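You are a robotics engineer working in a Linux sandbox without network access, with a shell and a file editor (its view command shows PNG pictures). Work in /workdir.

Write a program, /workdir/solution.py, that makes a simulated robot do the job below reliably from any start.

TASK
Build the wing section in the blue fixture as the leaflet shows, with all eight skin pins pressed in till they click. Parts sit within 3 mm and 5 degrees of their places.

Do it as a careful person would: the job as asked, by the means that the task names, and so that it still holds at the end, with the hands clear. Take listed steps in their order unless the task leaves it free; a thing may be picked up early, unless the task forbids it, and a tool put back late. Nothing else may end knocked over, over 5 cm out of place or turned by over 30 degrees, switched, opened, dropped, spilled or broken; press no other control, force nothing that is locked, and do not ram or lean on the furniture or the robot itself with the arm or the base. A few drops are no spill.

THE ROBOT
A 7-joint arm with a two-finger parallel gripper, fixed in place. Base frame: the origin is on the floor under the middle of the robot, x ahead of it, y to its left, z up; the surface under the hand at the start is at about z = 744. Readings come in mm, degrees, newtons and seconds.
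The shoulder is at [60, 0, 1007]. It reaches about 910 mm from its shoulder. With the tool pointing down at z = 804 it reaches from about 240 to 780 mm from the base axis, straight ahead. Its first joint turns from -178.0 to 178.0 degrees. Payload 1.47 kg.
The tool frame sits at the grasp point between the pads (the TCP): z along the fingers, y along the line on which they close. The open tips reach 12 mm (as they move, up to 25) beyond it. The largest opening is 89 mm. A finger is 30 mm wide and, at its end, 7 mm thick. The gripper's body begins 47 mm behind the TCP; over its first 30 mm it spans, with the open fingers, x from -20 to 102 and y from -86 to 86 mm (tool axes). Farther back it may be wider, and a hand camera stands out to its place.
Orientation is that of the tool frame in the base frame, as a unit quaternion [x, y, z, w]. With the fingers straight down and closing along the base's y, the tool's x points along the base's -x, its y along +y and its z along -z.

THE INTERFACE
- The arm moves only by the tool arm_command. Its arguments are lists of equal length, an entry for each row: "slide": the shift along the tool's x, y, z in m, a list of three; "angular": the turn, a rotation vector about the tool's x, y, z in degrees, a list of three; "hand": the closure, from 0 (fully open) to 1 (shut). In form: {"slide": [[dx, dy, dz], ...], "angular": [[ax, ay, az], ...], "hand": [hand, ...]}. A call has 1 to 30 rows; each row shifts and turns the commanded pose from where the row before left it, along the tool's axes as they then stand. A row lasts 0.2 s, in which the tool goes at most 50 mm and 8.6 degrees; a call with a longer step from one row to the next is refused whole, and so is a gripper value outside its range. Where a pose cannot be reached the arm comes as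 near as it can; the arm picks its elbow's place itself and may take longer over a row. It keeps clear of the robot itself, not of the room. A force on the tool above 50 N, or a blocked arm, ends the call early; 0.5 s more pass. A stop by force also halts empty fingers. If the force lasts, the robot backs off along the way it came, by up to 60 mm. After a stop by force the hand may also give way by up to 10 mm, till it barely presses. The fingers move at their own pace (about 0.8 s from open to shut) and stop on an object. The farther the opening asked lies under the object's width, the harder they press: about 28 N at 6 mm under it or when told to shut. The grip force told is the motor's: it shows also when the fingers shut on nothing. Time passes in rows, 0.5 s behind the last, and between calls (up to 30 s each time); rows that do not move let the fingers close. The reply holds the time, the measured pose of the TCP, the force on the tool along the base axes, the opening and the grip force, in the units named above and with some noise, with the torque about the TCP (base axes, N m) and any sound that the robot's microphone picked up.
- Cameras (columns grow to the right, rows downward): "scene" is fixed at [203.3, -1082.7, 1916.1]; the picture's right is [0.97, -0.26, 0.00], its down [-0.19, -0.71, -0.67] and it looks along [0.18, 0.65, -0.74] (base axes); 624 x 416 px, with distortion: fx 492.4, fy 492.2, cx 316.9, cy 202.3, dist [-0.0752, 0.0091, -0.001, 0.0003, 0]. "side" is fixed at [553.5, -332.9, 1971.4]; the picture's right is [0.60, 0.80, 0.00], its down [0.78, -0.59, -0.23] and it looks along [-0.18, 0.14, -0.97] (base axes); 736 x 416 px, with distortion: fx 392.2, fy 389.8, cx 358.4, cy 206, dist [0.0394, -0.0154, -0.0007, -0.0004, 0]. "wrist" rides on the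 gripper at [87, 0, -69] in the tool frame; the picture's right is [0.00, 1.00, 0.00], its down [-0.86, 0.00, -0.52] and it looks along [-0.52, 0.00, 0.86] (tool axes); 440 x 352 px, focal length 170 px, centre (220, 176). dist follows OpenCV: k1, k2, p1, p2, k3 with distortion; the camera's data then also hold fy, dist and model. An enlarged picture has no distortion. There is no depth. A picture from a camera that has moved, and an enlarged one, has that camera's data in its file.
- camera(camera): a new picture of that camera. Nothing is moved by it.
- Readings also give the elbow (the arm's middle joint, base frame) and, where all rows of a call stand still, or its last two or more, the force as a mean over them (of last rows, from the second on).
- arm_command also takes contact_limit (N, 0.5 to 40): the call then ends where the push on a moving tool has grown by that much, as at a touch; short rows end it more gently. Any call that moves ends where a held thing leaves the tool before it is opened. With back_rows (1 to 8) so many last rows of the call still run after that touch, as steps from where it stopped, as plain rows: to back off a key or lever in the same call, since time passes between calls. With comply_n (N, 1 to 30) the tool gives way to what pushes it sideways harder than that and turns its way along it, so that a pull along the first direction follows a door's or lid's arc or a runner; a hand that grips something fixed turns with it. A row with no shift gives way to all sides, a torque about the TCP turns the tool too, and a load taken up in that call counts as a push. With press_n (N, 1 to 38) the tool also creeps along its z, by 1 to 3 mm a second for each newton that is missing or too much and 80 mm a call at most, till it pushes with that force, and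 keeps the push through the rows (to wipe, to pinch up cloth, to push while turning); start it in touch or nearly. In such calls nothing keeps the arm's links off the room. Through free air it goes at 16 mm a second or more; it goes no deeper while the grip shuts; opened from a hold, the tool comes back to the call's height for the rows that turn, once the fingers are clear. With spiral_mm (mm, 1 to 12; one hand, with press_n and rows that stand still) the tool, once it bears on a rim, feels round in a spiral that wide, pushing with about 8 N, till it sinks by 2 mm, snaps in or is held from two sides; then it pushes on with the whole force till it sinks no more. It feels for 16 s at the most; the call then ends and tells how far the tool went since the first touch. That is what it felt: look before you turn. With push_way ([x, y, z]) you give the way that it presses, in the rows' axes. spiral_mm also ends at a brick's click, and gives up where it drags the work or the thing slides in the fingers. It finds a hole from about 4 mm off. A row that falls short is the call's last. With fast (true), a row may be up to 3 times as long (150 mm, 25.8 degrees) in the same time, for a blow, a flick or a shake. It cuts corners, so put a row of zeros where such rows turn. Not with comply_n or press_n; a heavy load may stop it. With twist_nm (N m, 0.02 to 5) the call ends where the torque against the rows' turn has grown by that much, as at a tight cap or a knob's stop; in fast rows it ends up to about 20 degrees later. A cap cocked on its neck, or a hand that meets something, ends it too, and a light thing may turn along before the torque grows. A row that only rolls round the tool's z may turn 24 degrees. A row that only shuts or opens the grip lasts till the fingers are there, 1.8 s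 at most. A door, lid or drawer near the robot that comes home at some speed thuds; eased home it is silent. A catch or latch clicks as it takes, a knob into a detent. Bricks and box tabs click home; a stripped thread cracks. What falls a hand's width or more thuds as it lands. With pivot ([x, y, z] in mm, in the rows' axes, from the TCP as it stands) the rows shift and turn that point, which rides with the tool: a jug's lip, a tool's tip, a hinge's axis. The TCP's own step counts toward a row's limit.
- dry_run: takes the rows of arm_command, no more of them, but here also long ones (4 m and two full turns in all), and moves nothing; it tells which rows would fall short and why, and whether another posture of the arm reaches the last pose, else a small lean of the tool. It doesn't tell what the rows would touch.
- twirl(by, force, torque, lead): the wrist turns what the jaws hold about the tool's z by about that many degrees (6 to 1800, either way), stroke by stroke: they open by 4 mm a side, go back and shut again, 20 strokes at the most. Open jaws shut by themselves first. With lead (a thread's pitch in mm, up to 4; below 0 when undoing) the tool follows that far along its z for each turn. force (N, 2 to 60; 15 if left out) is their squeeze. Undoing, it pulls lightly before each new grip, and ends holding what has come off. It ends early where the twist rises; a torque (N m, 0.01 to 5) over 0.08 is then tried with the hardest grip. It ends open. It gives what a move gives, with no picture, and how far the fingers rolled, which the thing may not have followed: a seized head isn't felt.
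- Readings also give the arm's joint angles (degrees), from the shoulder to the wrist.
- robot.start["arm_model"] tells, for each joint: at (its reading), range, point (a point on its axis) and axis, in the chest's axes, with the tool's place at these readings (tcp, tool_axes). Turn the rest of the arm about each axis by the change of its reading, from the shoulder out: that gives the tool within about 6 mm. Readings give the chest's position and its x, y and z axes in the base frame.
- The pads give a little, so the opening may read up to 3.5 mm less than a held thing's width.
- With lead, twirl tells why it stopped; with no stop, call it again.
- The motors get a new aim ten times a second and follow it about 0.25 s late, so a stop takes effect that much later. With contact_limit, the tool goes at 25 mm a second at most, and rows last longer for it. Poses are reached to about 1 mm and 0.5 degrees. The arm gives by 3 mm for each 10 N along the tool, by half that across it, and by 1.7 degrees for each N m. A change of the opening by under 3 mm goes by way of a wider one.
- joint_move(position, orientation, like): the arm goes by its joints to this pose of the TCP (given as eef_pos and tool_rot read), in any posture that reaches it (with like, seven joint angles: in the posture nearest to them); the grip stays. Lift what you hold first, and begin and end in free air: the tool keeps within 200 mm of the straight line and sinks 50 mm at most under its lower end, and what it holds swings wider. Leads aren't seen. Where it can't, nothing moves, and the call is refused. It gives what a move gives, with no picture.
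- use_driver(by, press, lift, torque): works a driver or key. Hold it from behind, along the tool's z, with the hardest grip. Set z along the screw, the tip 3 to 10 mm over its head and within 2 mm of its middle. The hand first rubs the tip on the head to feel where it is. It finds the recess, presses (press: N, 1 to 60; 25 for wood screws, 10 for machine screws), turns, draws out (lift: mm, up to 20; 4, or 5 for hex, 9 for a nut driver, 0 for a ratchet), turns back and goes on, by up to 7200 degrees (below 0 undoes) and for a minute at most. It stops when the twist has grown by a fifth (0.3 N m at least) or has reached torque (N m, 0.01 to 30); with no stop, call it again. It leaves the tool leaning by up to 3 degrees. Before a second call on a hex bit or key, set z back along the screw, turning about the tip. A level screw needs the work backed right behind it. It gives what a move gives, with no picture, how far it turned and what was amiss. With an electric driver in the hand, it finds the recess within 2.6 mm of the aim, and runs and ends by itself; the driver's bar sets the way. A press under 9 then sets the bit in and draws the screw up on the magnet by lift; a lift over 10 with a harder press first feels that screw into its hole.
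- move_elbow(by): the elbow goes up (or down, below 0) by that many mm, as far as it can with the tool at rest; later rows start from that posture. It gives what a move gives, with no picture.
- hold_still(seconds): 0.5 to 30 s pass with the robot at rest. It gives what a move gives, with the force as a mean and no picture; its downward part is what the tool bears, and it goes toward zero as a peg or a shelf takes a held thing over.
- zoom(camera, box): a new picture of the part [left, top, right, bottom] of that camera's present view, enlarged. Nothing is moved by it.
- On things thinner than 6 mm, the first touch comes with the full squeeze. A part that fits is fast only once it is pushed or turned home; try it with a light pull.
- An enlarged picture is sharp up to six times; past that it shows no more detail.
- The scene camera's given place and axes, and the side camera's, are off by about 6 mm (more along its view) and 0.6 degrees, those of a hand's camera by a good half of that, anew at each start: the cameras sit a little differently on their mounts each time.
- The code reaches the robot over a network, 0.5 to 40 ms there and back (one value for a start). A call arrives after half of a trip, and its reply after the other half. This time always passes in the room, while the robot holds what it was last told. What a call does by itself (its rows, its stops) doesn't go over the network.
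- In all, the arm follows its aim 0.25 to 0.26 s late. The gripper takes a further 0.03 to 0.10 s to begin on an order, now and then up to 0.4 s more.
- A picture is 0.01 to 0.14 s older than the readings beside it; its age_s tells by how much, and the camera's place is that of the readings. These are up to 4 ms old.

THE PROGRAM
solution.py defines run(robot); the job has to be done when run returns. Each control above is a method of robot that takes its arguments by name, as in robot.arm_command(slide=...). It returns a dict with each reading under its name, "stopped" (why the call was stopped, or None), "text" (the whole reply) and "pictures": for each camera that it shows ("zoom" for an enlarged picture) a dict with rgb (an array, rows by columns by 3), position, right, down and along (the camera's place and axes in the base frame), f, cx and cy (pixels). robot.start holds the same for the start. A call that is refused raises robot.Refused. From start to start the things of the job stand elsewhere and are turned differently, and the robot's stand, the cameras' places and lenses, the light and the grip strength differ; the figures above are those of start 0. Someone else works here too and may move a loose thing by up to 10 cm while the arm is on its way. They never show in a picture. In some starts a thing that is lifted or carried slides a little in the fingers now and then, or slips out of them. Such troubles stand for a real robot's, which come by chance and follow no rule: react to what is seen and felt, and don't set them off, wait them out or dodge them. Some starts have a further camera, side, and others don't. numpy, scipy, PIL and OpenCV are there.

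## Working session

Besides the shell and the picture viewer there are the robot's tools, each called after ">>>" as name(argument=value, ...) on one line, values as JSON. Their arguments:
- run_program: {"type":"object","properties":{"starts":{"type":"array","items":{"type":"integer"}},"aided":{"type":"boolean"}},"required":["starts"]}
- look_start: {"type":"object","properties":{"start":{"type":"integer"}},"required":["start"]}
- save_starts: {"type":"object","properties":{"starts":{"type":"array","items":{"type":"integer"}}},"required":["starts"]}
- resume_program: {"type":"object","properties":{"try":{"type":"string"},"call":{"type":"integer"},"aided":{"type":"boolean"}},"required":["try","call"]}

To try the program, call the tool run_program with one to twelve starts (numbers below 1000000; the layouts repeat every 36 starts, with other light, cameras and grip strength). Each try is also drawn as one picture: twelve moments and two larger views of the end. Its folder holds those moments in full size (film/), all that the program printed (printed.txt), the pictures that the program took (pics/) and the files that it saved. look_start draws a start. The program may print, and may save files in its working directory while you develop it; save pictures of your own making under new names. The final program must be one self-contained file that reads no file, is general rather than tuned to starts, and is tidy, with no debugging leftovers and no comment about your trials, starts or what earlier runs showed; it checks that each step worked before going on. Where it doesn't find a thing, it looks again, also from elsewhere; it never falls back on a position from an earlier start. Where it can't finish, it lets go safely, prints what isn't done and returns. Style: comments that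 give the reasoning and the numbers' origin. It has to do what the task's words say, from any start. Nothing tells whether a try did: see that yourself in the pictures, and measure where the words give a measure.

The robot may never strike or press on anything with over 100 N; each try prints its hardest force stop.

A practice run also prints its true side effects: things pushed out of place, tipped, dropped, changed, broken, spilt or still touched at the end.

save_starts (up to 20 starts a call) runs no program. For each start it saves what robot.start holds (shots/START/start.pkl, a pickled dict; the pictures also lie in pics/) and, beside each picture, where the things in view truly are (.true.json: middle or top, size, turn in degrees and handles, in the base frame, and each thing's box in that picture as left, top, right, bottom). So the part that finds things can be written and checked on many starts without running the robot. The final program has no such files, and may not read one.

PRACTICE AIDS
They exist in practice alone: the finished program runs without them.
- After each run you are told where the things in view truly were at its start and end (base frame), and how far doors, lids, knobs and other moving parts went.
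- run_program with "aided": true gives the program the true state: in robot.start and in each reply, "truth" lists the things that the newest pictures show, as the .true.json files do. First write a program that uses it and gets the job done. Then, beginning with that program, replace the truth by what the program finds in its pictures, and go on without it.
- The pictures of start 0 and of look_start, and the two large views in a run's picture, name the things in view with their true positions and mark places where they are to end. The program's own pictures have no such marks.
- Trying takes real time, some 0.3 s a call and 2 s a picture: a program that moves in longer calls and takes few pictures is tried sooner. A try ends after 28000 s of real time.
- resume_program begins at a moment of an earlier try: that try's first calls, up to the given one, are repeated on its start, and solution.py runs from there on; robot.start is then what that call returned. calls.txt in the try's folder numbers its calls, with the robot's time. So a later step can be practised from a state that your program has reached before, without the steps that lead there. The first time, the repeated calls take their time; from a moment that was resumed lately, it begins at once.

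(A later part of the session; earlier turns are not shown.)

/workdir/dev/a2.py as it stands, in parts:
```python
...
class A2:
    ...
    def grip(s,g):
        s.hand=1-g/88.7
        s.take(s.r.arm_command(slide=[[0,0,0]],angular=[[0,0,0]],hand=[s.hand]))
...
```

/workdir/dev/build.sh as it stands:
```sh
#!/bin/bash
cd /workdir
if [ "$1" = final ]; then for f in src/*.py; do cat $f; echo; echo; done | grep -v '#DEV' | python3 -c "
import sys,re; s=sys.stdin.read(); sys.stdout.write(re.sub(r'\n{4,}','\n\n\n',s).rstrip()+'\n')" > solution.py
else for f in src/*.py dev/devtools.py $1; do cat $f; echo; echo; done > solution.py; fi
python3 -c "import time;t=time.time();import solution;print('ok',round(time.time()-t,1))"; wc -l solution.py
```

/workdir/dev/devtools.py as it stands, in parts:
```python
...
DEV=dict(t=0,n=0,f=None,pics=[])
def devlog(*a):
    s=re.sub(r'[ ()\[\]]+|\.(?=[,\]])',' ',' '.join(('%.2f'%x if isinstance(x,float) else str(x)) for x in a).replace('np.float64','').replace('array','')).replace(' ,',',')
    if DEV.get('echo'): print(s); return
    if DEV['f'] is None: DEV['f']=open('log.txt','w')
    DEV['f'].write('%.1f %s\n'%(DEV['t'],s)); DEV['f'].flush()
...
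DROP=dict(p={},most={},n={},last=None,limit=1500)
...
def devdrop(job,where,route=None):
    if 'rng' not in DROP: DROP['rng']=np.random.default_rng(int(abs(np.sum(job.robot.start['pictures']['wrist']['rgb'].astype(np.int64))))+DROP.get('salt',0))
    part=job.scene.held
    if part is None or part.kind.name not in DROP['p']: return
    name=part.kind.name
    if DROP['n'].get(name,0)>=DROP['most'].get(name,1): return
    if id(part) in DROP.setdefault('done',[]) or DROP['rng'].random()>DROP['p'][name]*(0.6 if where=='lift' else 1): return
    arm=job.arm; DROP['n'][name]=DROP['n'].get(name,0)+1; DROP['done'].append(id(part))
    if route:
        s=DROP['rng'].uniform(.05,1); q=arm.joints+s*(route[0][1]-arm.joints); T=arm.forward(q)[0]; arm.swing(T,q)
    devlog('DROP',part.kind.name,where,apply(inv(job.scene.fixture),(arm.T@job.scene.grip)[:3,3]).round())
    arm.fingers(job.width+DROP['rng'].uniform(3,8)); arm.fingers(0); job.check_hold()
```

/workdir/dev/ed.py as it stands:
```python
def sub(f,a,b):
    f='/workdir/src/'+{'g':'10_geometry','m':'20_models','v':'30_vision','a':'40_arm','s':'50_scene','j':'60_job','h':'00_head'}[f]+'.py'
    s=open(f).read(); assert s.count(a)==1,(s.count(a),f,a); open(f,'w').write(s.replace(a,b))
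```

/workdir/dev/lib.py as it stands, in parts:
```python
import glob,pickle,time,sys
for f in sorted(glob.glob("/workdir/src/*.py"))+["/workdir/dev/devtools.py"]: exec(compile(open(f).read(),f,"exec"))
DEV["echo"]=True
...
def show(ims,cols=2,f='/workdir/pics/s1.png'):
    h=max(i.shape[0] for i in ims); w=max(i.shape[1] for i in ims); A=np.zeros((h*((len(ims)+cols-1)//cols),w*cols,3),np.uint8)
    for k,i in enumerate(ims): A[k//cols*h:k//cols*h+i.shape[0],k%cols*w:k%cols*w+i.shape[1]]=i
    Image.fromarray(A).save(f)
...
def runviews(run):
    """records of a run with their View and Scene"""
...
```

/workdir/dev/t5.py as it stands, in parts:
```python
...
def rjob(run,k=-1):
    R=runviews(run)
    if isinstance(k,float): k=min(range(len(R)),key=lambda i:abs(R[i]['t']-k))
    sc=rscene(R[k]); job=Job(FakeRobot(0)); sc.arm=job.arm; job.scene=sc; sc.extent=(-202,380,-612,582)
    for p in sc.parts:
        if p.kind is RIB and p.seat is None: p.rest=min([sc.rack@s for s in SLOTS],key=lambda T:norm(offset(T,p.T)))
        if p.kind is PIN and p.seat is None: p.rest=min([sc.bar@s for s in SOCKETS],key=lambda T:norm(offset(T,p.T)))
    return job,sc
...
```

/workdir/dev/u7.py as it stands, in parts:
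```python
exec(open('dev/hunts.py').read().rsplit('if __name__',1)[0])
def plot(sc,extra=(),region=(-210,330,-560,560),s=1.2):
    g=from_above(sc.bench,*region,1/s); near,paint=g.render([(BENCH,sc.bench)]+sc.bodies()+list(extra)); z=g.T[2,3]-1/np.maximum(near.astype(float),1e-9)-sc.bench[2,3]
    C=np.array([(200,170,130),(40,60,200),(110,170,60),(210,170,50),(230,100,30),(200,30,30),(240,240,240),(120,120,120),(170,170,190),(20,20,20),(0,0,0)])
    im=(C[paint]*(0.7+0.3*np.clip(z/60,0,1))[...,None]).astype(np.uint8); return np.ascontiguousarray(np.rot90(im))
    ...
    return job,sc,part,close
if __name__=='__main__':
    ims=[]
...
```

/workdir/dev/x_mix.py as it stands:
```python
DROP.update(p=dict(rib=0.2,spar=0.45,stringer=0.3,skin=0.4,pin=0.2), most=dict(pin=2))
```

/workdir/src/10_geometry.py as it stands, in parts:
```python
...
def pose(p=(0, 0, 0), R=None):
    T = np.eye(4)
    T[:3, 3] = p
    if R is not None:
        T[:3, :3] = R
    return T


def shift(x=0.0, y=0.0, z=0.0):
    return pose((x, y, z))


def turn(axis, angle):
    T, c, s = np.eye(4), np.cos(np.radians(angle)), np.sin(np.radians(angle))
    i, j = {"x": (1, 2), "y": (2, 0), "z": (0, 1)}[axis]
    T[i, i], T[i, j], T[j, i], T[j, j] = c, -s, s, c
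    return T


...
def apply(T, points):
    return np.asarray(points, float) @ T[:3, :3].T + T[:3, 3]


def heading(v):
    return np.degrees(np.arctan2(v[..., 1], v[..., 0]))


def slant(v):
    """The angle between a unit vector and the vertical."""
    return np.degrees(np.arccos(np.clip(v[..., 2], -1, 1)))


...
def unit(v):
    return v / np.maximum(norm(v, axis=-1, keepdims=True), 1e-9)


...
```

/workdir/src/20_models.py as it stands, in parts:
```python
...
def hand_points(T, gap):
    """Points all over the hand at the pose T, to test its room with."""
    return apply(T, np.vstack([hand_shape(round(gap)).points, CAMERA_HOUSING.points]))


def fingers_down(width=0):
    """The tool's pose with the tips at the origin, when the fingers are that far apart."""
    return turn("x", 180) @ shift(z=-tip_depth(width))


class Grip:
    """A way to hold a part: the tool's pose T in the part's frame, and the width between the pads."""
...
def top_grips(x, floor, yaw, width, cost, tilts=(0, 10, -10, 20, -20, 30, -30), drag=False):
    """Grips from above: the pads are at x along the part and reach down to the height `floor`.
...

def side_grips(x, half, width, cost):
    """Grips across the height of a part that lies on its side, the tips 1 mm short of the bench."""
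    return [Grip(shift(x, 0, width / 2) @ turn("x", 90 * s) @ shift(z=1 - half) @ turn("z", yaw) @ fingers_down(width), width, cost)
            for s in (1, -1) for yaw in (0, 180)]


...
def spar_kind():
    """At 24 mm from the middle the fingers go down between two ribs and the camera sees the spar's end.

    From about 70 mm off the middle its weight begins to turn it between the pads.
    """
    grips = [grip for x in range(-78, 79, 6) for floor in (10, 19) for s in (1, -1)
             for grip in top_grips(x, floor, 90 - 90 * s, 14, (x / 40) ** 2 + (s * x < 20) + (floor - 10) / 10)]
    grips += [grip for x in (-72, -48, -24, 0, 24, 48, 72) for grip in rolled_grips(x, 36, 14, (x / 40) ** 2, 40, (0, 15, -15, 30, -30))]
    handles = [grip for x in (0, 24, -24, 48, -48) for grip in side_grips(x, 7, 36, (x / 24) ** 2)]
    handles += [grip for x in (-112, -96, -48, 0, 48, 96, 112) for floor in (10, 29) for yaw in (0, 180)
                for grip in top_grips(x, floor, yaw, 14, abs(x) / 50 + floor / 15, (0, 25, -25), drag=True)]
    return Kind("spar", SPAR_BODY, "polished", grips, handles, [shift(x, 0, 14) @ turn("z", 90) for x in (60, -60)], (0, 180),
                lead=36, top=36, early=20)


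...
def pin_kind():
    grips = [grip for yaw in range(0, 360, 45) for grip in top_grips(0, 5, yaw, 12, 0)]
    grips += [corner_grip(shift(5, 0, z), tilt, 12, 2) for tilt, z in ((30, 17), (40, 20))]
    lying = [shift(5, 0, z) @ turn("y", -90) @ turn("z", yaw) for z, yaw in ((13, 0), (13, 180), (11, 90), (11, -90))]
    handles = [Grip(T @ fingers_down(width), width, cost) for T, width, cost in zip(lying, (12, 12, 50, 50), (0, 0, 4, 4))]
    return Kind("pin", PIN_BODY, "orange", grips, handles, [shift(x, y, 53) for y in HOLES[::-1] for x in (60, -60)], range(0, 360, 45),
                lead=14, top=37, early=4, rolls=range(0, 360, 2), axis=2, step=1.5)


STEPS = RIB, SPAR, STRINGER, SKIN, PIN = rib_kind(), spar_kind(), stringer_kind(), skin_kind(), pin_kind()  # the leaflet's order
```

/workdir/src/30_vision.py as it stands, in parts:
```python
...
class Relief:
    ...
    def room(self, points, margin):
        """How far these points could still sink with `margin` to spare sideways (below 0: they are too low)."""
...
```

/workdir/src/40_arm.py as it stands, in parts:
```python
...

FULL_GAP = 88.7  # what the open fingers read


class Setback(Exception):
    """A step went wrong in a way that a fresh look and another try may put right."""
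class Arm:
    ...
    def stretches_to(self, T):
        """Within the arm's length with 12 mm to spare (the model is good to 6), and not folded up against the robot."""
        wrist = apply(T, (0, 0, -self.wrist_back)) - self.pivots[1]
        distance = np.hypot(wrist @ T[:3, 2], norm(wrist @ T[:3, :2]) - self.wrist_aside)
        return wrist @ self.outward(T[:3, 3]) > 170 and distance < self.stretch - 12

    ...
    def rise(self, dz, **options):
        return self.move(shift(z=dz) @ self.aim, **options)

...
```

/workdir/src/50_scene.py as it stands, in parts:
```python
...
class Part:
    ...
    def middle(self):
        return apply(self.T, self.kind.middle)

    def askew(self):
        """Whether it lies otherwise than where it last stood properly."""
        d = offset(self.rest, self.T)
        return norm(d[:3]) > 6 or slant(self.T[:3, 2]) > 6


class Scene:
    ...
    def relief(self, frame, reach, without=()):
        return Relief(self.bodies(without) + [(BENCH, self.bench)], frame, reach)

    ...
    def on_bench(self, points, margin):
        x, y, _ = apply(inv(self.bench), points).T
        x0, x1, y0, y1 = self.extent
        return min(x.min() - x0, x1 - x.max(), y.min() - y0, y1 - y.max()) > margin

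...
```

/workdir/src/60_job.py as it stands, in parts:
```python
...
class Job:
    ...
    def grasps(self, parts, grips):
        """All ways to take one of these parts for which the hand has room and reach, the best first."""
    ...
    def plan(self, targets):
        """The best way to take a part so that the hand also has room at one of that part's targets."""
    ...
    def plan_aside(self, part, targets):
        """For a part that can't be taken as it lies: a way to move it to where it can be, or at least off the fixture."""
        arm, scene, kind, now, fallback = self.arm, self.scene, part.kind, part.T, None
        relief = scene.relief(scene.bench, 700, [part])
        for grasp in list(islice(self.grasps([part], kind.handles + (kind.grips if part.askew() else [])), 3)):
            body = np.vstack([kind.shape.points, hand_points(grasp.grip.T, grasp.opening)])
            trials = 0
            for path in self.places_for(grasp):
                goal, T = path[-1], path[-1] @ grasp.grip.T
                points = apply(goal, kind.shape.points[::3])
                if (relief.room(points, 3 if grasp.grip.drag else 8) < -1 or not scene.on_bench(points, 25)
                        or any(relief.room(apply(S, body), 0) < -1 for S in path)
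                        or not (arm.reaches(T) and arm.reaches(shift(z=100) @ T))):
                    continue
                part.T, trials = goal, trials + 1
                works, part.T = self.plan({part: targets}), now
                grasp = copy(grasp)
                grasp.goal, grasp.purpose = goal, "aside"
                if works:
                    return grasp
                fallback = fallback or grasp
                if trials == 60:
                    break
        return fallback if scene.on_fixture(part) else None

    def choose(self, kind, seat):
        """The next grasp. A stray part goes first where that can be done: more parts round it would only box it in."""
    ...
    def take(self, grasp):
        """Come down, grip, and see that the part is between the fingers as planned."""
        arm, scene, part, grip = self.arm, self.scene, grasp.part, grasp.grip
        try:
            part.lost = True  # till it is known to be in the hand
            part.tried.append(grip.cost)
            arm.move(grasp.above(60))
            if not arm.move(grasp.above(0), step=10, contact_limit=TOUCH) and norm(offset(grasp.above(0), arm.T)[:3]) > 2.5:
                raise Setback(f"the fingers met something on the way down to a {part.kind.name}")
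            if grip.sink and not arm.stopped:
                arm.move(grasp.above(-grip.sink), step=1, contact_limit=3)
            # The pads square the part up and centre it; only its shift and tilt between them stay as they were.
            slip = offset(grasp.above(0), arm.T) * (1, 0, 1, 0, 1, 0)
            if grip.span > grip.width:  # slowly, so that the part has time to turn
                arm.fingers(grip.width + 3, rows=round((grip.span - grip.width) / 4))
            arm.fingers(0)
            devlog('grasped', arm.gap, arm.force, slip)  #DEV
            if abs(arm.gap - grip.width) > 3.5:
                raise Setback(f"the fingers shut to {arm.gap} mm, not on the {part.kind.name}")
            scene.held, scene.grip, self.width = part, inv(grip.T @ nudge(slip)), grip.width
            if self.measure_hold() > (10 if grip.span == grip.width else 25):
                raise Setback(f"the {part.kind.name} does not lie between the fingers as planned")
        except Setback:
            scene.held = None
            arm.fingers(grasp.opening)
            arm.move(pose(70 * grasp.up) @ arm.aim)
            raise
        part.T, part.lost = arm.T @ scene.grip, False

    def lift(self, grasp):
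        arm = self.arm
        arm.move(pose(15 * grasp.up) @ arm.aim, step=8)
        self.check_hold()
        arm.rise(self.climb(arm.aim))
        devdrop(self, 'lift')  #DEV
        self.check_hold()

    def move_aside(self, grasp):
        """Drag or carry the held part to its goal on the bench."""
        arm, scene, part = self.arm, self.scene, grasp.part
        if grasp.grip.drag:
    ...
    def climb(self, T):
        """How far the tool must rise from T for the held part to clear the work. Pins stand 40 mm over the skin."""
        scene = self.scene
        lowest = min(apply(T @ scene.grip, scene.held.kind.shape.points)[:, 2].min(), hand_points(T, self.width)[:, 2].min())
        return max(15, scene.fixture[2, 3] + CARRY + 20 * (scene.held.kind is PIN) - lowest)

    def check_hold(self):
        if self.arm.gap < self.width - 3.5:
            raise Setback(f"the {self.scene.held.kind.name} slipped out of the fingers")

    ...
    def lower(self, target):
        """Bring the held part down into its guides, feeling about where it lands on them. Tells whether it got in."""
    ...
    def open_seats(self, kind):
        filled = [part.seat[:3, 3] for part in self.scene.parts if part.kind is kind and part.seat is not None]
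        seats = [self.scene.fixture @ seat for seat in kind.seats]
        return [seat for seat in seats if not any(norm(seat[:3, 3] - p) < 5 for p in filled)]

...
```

```bash
cd /workdir; python3 - <<'E'
exec(open('dev/ed.py').read())
sub('m','''def side_grips(x, half, width, cost):
    """Grips across the height of a part that lies on its side, the tips 1 mm short of the bench."""
    return [Grip(shift(x, 0, width / 2) @ turn("x", 90 * s) @ shift(z=1 - half) @ turn("z", yaw) @ fingers_down(width), width, cost)
            for s in (1, -1) for yaw in (0, 180)]
''','''def side_grips(x, half, width, cost, tilts=(0, 25, -25), drag=False):
    """Grips across the height of a part that lies on its side, the tips 1 mm short of the bench."""
    return [Grip(shift(0, 0, width / 2) @ turn("x", 90 * s) @ grip.T, width, cost, drag=drag)
            for s in (1, -1) for yaw in (0, 180) for grip in top_grips(x, 1 - half, yaw, width, cost, tilts)]
''')
sub('m','''    handles = [grip for x in (0, 24, -24, 48, -48) for grip in side_grips(x, 7, 36, (x / 24) ** 2)]
''','''    handles = [grip for x in (0, 24, -24, 48, -48) for grip in side_grips(x, 7, 36, (x / 24) ** 2)]
    handles += [grip for x in (-124, -110, -90, -70, 70, 90, 110, 124) for grip in side_grips(x, 7, 36, 6 + abs(x) / 50, drag=True)]
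''')
sub('m','''    lying = [shift(5, 0, z) @ turn("y", -90) @ turn("z", yaw) for z, yaw in ((13, 0), (13, 180), (11, 90), (11, -90))]
    handles = [Grip(T @ fingers_down(width), width, cost) for T, width, cost in zip(lying, (12, 12, 50, 50), (0, 0, 4, 4))]
''','''    across = [grip for x in (13, 24, 2, 33, -7) for yaw in (0, 180) for grip in top_grips(x, -5, yaw, 12, abs(x - 13) / 8, (0, 25, -25))]
    endwise = [grip for yaw in (90, -90) for grip in top_grips(11.5, -5, yaw, 51, 5, (0, 25, -25))]
    handles = [Grip(turn("y", -90) @ grip.T, grip.width, grip.cost) for grip in across + endwise]
''')
sub('j','''        for grasp in list(islice(self.grasps([part], kind.handles + (kind.grips if part.askew() else [])), 3)):
''','''        liftable = [grip for grip in kind.handles if not grip.drag]
        for grasp in list(islice(self.grasps([part], kind.handles + (kind.grips if part.askew() else [])), 4)):
''')
sub('j','''                works, part.T = self.plan({part: targets}), now
''','''                works = self.plan({part: targets}) or grasp.grip.drag and next(self.grasps([part], liftable), None)
                part.T = now
''')
E
cat > dev/mc.py <<'E'
exec(open('dev/u7.py').read().rsplit('if __name__',1)[0])
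from multiprocessing import Pool
import io,contextlib
kind=KINDS[sys.argv[1]]; N=int(sys.argv[2]); S0=int(sys.argv[3]) if len(sys.argv)>3 else 0
RUNS=[f.split('/')[1] for f in sorted(glob.glob('runs/01[23]*/log.txt')) if 'start41' not in f]
def setup(seed):
    rng=np.random.default_rng(seed); run=RUNS[rng.integers(len(RUNS))]; job,sc=rjob(run,12); R=runviews(run)
    k=next(i for i,r in enumerate(R) if len(r['parts'])==18); job,sc=rjob(run,k); sc.held=None
    n=rng.integers(len(kind.seats))
    for K in STEPS[:STEPS.index(kind)+1]:
        P=[p for p in sc.parts if p.kind is K]
        for p,seat in list(zip(P,K.seats))[:n if K is kind else 99]: p.T=p.rest=p.seat=sc.fixture@seat
    part=[p for p in sc.parts if p.kind is kind and p.seat is None][0]; seat=job.open_seats(kind)[0]
    rel=sc.relief(sc.bench,700,[part]); a,b=apply(part.T,kind.middle),apply(seat,kind.middle)
    for _ in range(3000):
        s=rng.uniform(0,1)**1.5; c=a+s*(b-a)+np.r_[rng.normal(0,45 if kind is PIN else 25,2),0]
        base={PIN:turn('y',90),SPAR:turn('x',rng.choice([0,90,-90,90,-90])),RIB:turn('x',rng.choice([90,-90]))}.get(kind,np.eye(4))
        yaw=rng.uniform(0,360) if kind is PIN else heading(part.T[:,0])+s*90*rng.choice([-1,1])+rng.normal(0,15)
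        T=pose(c)@turn('z',yaw)@base@pose(-kind.middle); pts=kind.shape.points
        T=shift(z=-rel.room(apply(T,pts),0))@T; P=apply(T,pts); low=P[P[:,2]<P[:,2].min()+.6]
        sup=np.array([rel.room(q[None],0)<1.2 for q in low[::2]]); Q=low[::2][sup]
        if len(Q)<3: continue
        m=apply(T,kind.middle)
        if kind is PIN:
            if sup.mean()<.7: continue
        elif cv2.pointPolygonTest(cv2.convexHull(Q[:,:2].astype(np.float32)),tuple(map(float,m[:2])),True)<2: continue
        if kind is PIN and rng.random()<.6:
            way=T[:3,1]*rng.choice([-1,1]); T0=T
            for i in range(int(rng.uniform(30,200))):
                U=pose(way)@T; r=rel.room(apply(U,pts),0)
                if r<-.5: break
                if r>1.5: U=shift(z=-r)@U
                T=U
        if not sc.on_bench(apply(T,pts),0): continue
        if kind is PIN and rel.room(apply(T,pts),0)>-.6 and np.mean([rel.room(q[None],0)<1.2 for q in apply(T,[(5.95,0,z) for z in range(2,26,2)])])<.7: continue
        break
    part.T=T; part.rest=shift(z=200)@T; return run,job,sc,part,n
def one(seed):
    run,job,sc,part,n=setup(seed); T0=part.T; steps=[]; t=time.time(); ok=False
    for _ in range(14):
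        try: g=job.choose(kind,job.open_seats(kind)[0])
        except GiveUp: break
        p=g.part; p.T=g.goal; p.tried.append(g.grip.cost)
        if p is part: steps.append('drag' if g.grip.drag else g.purpose)
        if g.purpose=='seat': p.seat=g.goal
        if g.purpose!='aside' or slant(p.T[:3,2])<1 and kind not in (RIB,PIN): p.rest=p.T
        if part.seat is not None: ok=True; break
    im=None
    if not ok:
        c=apply(inv(sc.bench),part.middle()); r=90 if kind is PIN else 170; im=plot(sc,region=(c[0]-r,c[0]+r,c[1]-r,c[1]+r),s=130/r); im=np.ascontiguousarray(im[:255,:255]); cv2.putText(im,str(seed),(2,14),0,.5,(255,255,0))
    return seed,run,ok,steps,apply(inv(sc.fixture),apply(T0,kind.middle)).round(),round(norm(apply(T0,kind.middle)[:2])),time.time()-t,im
if __name__=='__main__':
    cv2.setNumThreads(1); R=Pool(2).map(one,range(S0,S0+N),1)
    from collections import Counter
    print(Counter(' '.join(r[3]) if r[2] else 'FAIL' for r in R),'time',np.percentile([r[6] for r in R],[50,90,100]).round())
    for r in R:
        if not r[2]: print(r[0],r[1],r[3],r[4],'radius',r[5])
    ims=[r[7] for r in R if r[7] is not None][:15]
    if ims: show(ims,5)
E
export OMP_NUM_THREADS=1 OPENBLAS_NUM_THREADS=1; python3 dev/u7.py; timeout 500 python3 dev/mc.py pin 60
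```

```text
013_start48 [350.46 357.34 751.44] [(array([-114.,  -23.,   18.]), 50), (array([-110.,  -18.,   18.]), 41), (array([-100.,  -23.,   18.]), 41), (array([-100.,  -23.,   18.]), 41)]
 1.5 plan spar -32. -228. -12  grip 24. 0. 44  z 0. -0. -1  w 14 roll 0 slant 0 open 28 cost 1.36
 1.1 ASIDE spar 44. -162. -5  grip 110. -18. 18  z 0. 1. 0  w 36 roll 0 slant 0 open 46 cost 8.83 drag 65. -183. -5  
 1.0 ASIDE spar 65. -183. -5  grip -0. -18. 18  z 0. 1. 0  w 36 roll 0 slant 0 open 50 cost 0.11 carry -1. 189. 16  
 0.4 plan spar -1. 189. 16  grip -24. 0. 40  z 0. -0. -1  w 14 roll 40 slant 50 open 64 cost 16.65
done
013_start49 [500.   104.97 752.26] [(array([110.,  18.,  18.]), 41), (array([110.,  18.,  18.]), 41), (array([124.,  18.,  18.]), 41), (array([124.,  18.,  18.]), 41), (array([134.,  23.,  18.]), 43), (array([134.,  23.,  18.]), 43), (array([100.,  23.,  18.]), 41), (array([100.,  23.,  18.]), 41), (array([120.,  23.,  18.]), 41), (array([100.,  23.,  18.]), 41), (array([100.,  23.,  18.]), 41), (array([120.,  23.,  18.]), 41)]
 0.6 ASIDE spar 143. -20. -5  grip 110. 18. 18  z 0. -1. 0  w 36 roll 0 slant 0 open 41 cost 12.04 drag 173. -20. -5  
 1.2 ASIDE spar 173. -20. -5  grip 0. 18. 18  z 0. -1. 0  w 36 roll 0 slant 0 open 50 cost 0.39 carry -0. 189. 16  
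 0.3 plan spar -0. 189. 16  grip 6. -0. 44  z -0.3 0. -1. w 14 roll 40 slant 52 open 67 cost 15.46
 0.2 plan spar 59. -179. -11  grip 24. 0. 44  z 0. -0. -1  w 14 roll 0 slant 0 open 28 cost 1.36
done
Counter({'aside seat': 29, 'seat': 26, 'FAIL': 5}) time [1. 1. 3.]
2 013_start72 [] [   0. -430.   -6.] radius 660
7 013_start80 [] [  -9. -436.   -6.] radius 621
21 012_start43 [] [   0. -158.   -6.] radius 462
31 013_start49 [] [ 145. -477.   -6.] radius 745
35 012_start38 [] [  34. -435.   -6.] radius 615
```

View /workdir/pics/s1.png

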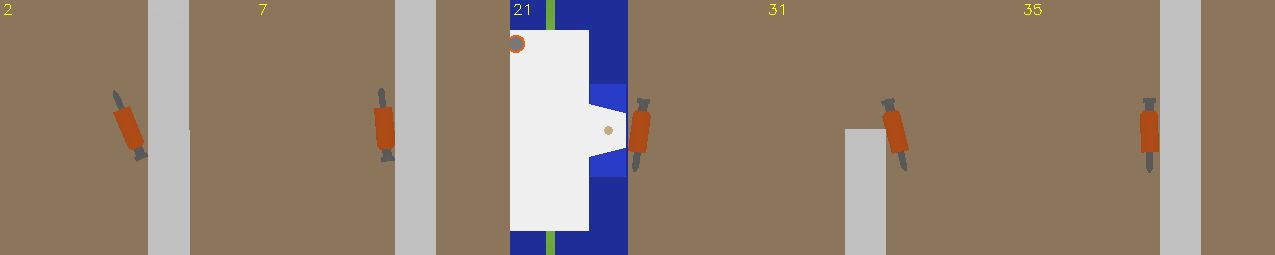

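```bash
cd /workdir; grep -h " grasped" runs/013*/log.txt | awk '{printf "%.0f\n",$3}' | sort -n | uniq -c | tr '\n' ';'; python3 - <<'E'
exec(open('dev/ed.py').read())
sub('m','''    across = [grip for x in (13, 24, 2, 33, -7) for yaw in (0, 180) for grip in top_grips(x, -5, yaw, 12, abs(x - 13) / 8, (0, 25, -25))]
    endwise = [grip for yaw in (90, -90) for grip in top_grips(11.5, -5, yaw, 51, 5, (0, 25, -25))]
    handles = [Grip(turn("y", -90) @ grip.T, grip.width, grip.cost) for grip in across + endwise]
''','''    # One that has rolled against something is taken near one end, or between both ends by the edge of the pads.
    lying = turn("y", -90)
    handles = [Grip(lying @ grip.T, width, abs(x - 13) / 8) for x, width in ((13, 12), (24, 12), (2, 12), (33, 12), (-7, 12), (-19, 4), (47, 9))
               for yaw in (0, 180) for grip in top_grips(x, -5, yaw, width, 0, (0, 25, -25))]
    handles += [Grip(lying @ shift(11.5, y, -5) @ turn("z", yaw) @ fingers_down(51), 51, 4 + abs(y) / 4)
                for y in (0, 8, -8, 12, -12, 13.5, -13.5) for yaw in (90, -90)]
''')
E
export OMP_NUM_THREADS=1 OPENBLAS_NUM_THREADS=1; timeout 550 python3 dev/mc.py pin 240
```

```text
      1 0;     72 6;     10 11;     54 12;     30 14;      1 21;      6 22;     11 27;      3 50;      3 51;Counter({'seat': 119, 'aside seat': 113, 'FAIL': 8}) time [0. 1. 5.]
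39 013_start83 [] [ 176. -414.   -6.] radius 846
76 013_start50 [] [ 198. -367.   -6.] radius 853
108 012_start36 [] [ 214. -410.   -6.] radius 794
153 013_start53 [] [ 261. -216.   -6.] radius 869
193 013_start51 [] [  63. -431.   -6.] radius 667
204 013_start54 [] [ 178. -100.   -6.] radius 586
218 013_start50 [] [ 178. -398.   -6.] radius 852
239 013_start72 [] [   8. -158.   -6.] radius 480
```

View /workdir/pics/s1.png

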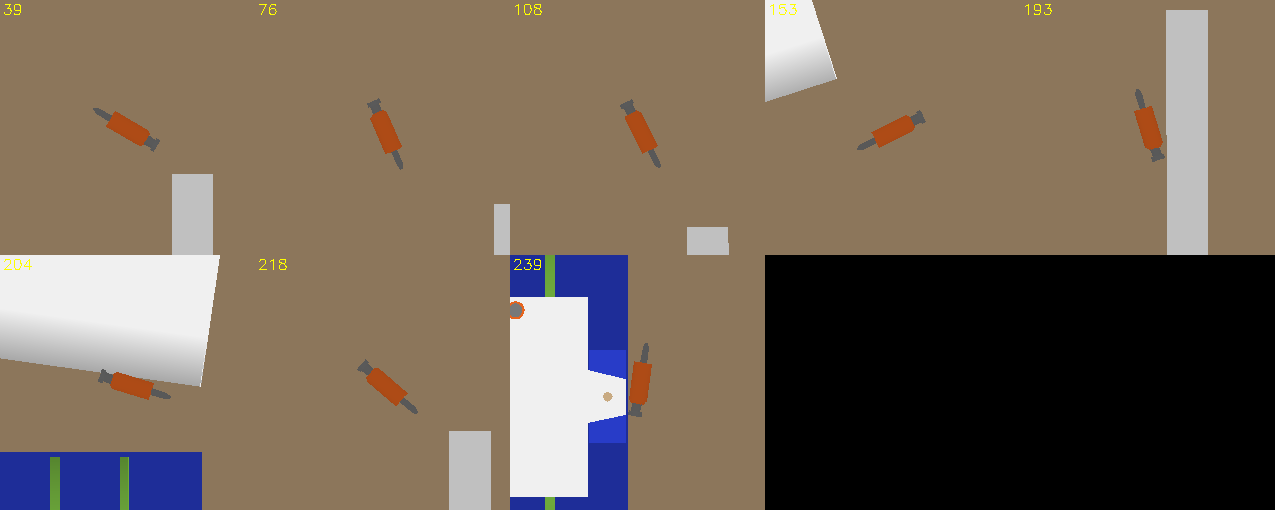

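```bash
cd /workdir; python3 - <<'E'
exec(open('dev/ed.py').read())
sub('m','''    lying = turn("y", -90)
    handles = [Grip(lying @ grip.T, width, abs(x - 13) / 8) for x, width in ((13, 12), (24, 12), (2, 12), (33, 12), (-7, 12), (-19, 4), (47, 9))
               for yaw in (0, 180) for grip in top_grips(x, -5, yaw, width, 0, (0, 25, -25))]
    handles += [Grip(lying @ shift(11.5, y, -5) @ turn("z", yaw) @ fingers_down(51), 51, 4 + abs(y) / 4)
                for y in (0, 8, -8, 12, -12, 13.5, -13.5) for yaw in (90, -90)]
''','''    ways = [(x, 0, 0, 0, 12, abs(x - 13) / 8) for x in (13, 24, 2, 33, -7)] + [(-19, 0, 0, 0, 4, 5), (47, 0, 0, 0, 9, 5)]
    ways += [(11.5, y, 90 + skew, 0, 51, 4 + abs(y) / 4 + abs(skew) / 5) for y in (0, 7, -7, 10, -10, 13, -13) for skew in (0, 12, -12)]
    ways += [(12, 0, yaw, tilt, width, cost) for yaw, width, cost in ((0, 12, 0), (90, 51, 4)) for tilt in (25, -25, 45, -45)]
    handles = [Grip(turn("y", -90) @ shift(x, y, -5) @ turn("z", yaw + half) @ turn("y", tilt) @ shift(-15.5 * np.sign(tilt))
                    @ fingers_down(width), width, cost) for x, y, yaw, tilt, width, cost in ways for half in (0, 180)]
''')
sub('j','''        if self.arm.gap < self.width - 3.5:
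''','''        if not self.holding():
''')
sub('j','''    def check_hold(self):
''','''    def holding(self):
        return self.arm.gap > self.width - 3  # the pads' give makes the opening read about 0.5 mm short

    def check_hold(self):
''')
sub('j','''        try:
            self.check_hold()
            arm.rise(self.climb(arm.aim))
            self.lower(part.T)
        except Setback as why:
            print(f"Putting it down here: {why}")
        if arm.gap > self.width - 3.5:
''','''        if self.holding():
            try:
                arm.rise(self.climb(arm.aim))
                self.lower(part.T)
            except Setback as why:
                print(f"It can't be put back: {why}")
        if self.holding():
''')
E
export OMP_NUM_THREADS=1 OPENBLAS_NUM_THREADS=1; timeout 250 python3 dev/mc.py pin 240; timeout 300 python3 dev/mc.py spar 80
```

```text
Counter({'seat': 119, 'aside seat': 117, 'FAIL': 4}) time [0. 1. 5.]
21 012_start43 [] [   0. -158.   -6.] radius 462
204 013_start54 [] [ 178. -100.   -6.] radius 586
219 012_start39 [] [ 214. -187.   -6.] radius 641
239 013_start72 [] [   8. -158.   -6.] radius 480
Counter({'seat': 55, 'aside seat': 22, 'FAIL': 2, 'drag aside seat': 1}) time [1. 2. 5.]
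45 013_start80 [] [ 277. -439.   -5.] radius 833
72 013_start80 [] [ 322. -407.   -5.] radius 852
```

View /workdir/pics/s1.png

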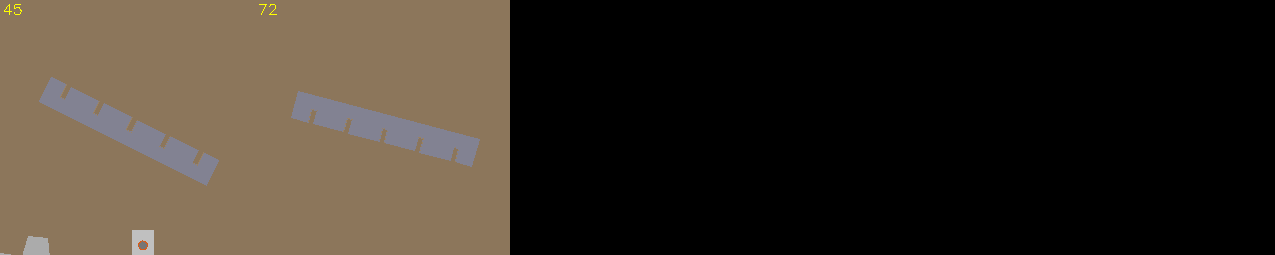

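```bash
cd /workdir; python3 - <<'E'
exec(open('dev/ed.py').read())
sub('j','''        return self.arm.gap > self.width - 3  # the pads' give makes the opening read about 0.5 mm short
''','''        return self.arm.gap > max(self.width - PAD_GIVE, 1.5)
''')
sub('j','if abs(arm.gap - grip.width) > 3.5:','if abs(arm.gap - grip.width) > PAD_GIVE:')
sub('a','''FULL_GAP = 88.7  # what the open fingers read
''','''FULL_GAP = 88.7  # what the open fingers read
PAD_GIVE = 3.5  # the opening may read this much under a held thing's width
''')
sub('j','''        self.check_hold()
        arm.rise(self.climb(arm.aim))
        devdrop(self, 'lift')  #DEV
        self.check_hold()
''','''        self.check_hold()
        if grasp.part.kind is PIN:
            self.glide(grasp.goal[:3, 3])
        arm.rise(self.climb(arm.aim))
        devdrop(self, 'lift')  #DEV
        self.check_hold()

    def glide(self, toward):
        """Carry the held part low over the bench as far as there is room: a pin that falls from higher up bounces away."""
        arm, scene = self.arm, self.scene
        arm.rise(8, step=8)
        devdrop(self, 'socket')  #DEV
        relief = scene.relief(scene.bench, 700)
        points = np.vstack([hand_points(arm.aim, self.width), apply(arm.aim @ scene.grip, scene.held.kind.shape.points)])[::2]
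        line, moves = (toward - arm.aim[:3, 3]) * (1, 1, 0), [np.zeros(3)]
        for angle in (0, 12, -12, 24, -24, 36, -36):
            for s in range(10, int(norm(line)), 10):
                move = apply(turn("z", angle), s * unit(line))
                if relief.room(points + move, min(4 + s // 20, 20)) < 3 or not arm.stretches_to(pose(move) @ arm.aim):
                    break
                moves.append(move)
        devlog('glide', min(moves, key=lambda move: norm(line - move)), norm(line))  #DEV
        devdrop(self, 'glide', min(moves, key=lambda move: norm(line - move)))  #DEV
        if not arm.move(pose(min(moves, key=lambda move: norm(line - move))) @ arm.aim, step=30):
            raise Setback("stopped on the way: " + arm.stopped)
''')
s=open('dev/devtools.py').read()
s=s.replace("DROP['p'][name]*(0.6 if where=='lift' else 1)","DROP['p'][name]*(dict(lift=.3,socket=.5,glide=.8,travel=.6)[where] if name=='pin' else 0.6 if where=='lift' else 1)")
s=s.replace("    if route:\n","    if where=='glide': arm.move(pose(route*DROP['rng'].uniform(0,1))@arm.aim,step=30)\n    elif route:\n")
open('dev/devtools.py','w').write(s)
E
export OMP_NUM_THREADS=1 OPENBLAS_NUM_THREADS=1; timeout 150 python3 dev/mc.py stringer 60; timeout 100 python3 dev/mc.py skin 30; timeout 300 python3 dev/mc.py rib 80
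```

```text
Counter({'seat': 60}) time [0. 0. 1.]
Counter({'seat': 30}) time [0. 0. 0.]
Counter({'stand seat': 36, 'seat': 22, 'aside stand seat': 12, 'aside seat': 10}) time [1. 2. 5.]
```

```bash
cd /workdir; python3 - <<'E'
exec(open('dev/ed.py').read())
sub('j','min(4 + s // 20, 20)) < 3','4 if s < 100 else 35) < 3')
sub('j','''        devlog('glide', min(moves, key=lambda move: norm(line - move)), norm(line))  #DEV
        devdrop(self, 'glide', min(moves, key=lambda move: norm(line - move)))  #DEV
        if not arm.move(pose(min(moves, key=lambda move: norm(line - move))) @ arm.aim, step=30):
''','''        move = min(moves, key=lambda move: norm(line - move))
        devlog('glide', move, norm(line)); devdrop(self, 'glide', move)  #DEV
        if not arm.move(pose(move) @ arm.aim, step=30):
''')
E
echo "DROP.update(p=dict(spar=0.5,stringer=0.1,skin=0.15,pin=0.25), most=dict(pin=3), limit=1700)" > dev/x_mix.py; dev/build.sh dev/x_mix.py
```

```text
ok 1.1
1796 solution.py
```

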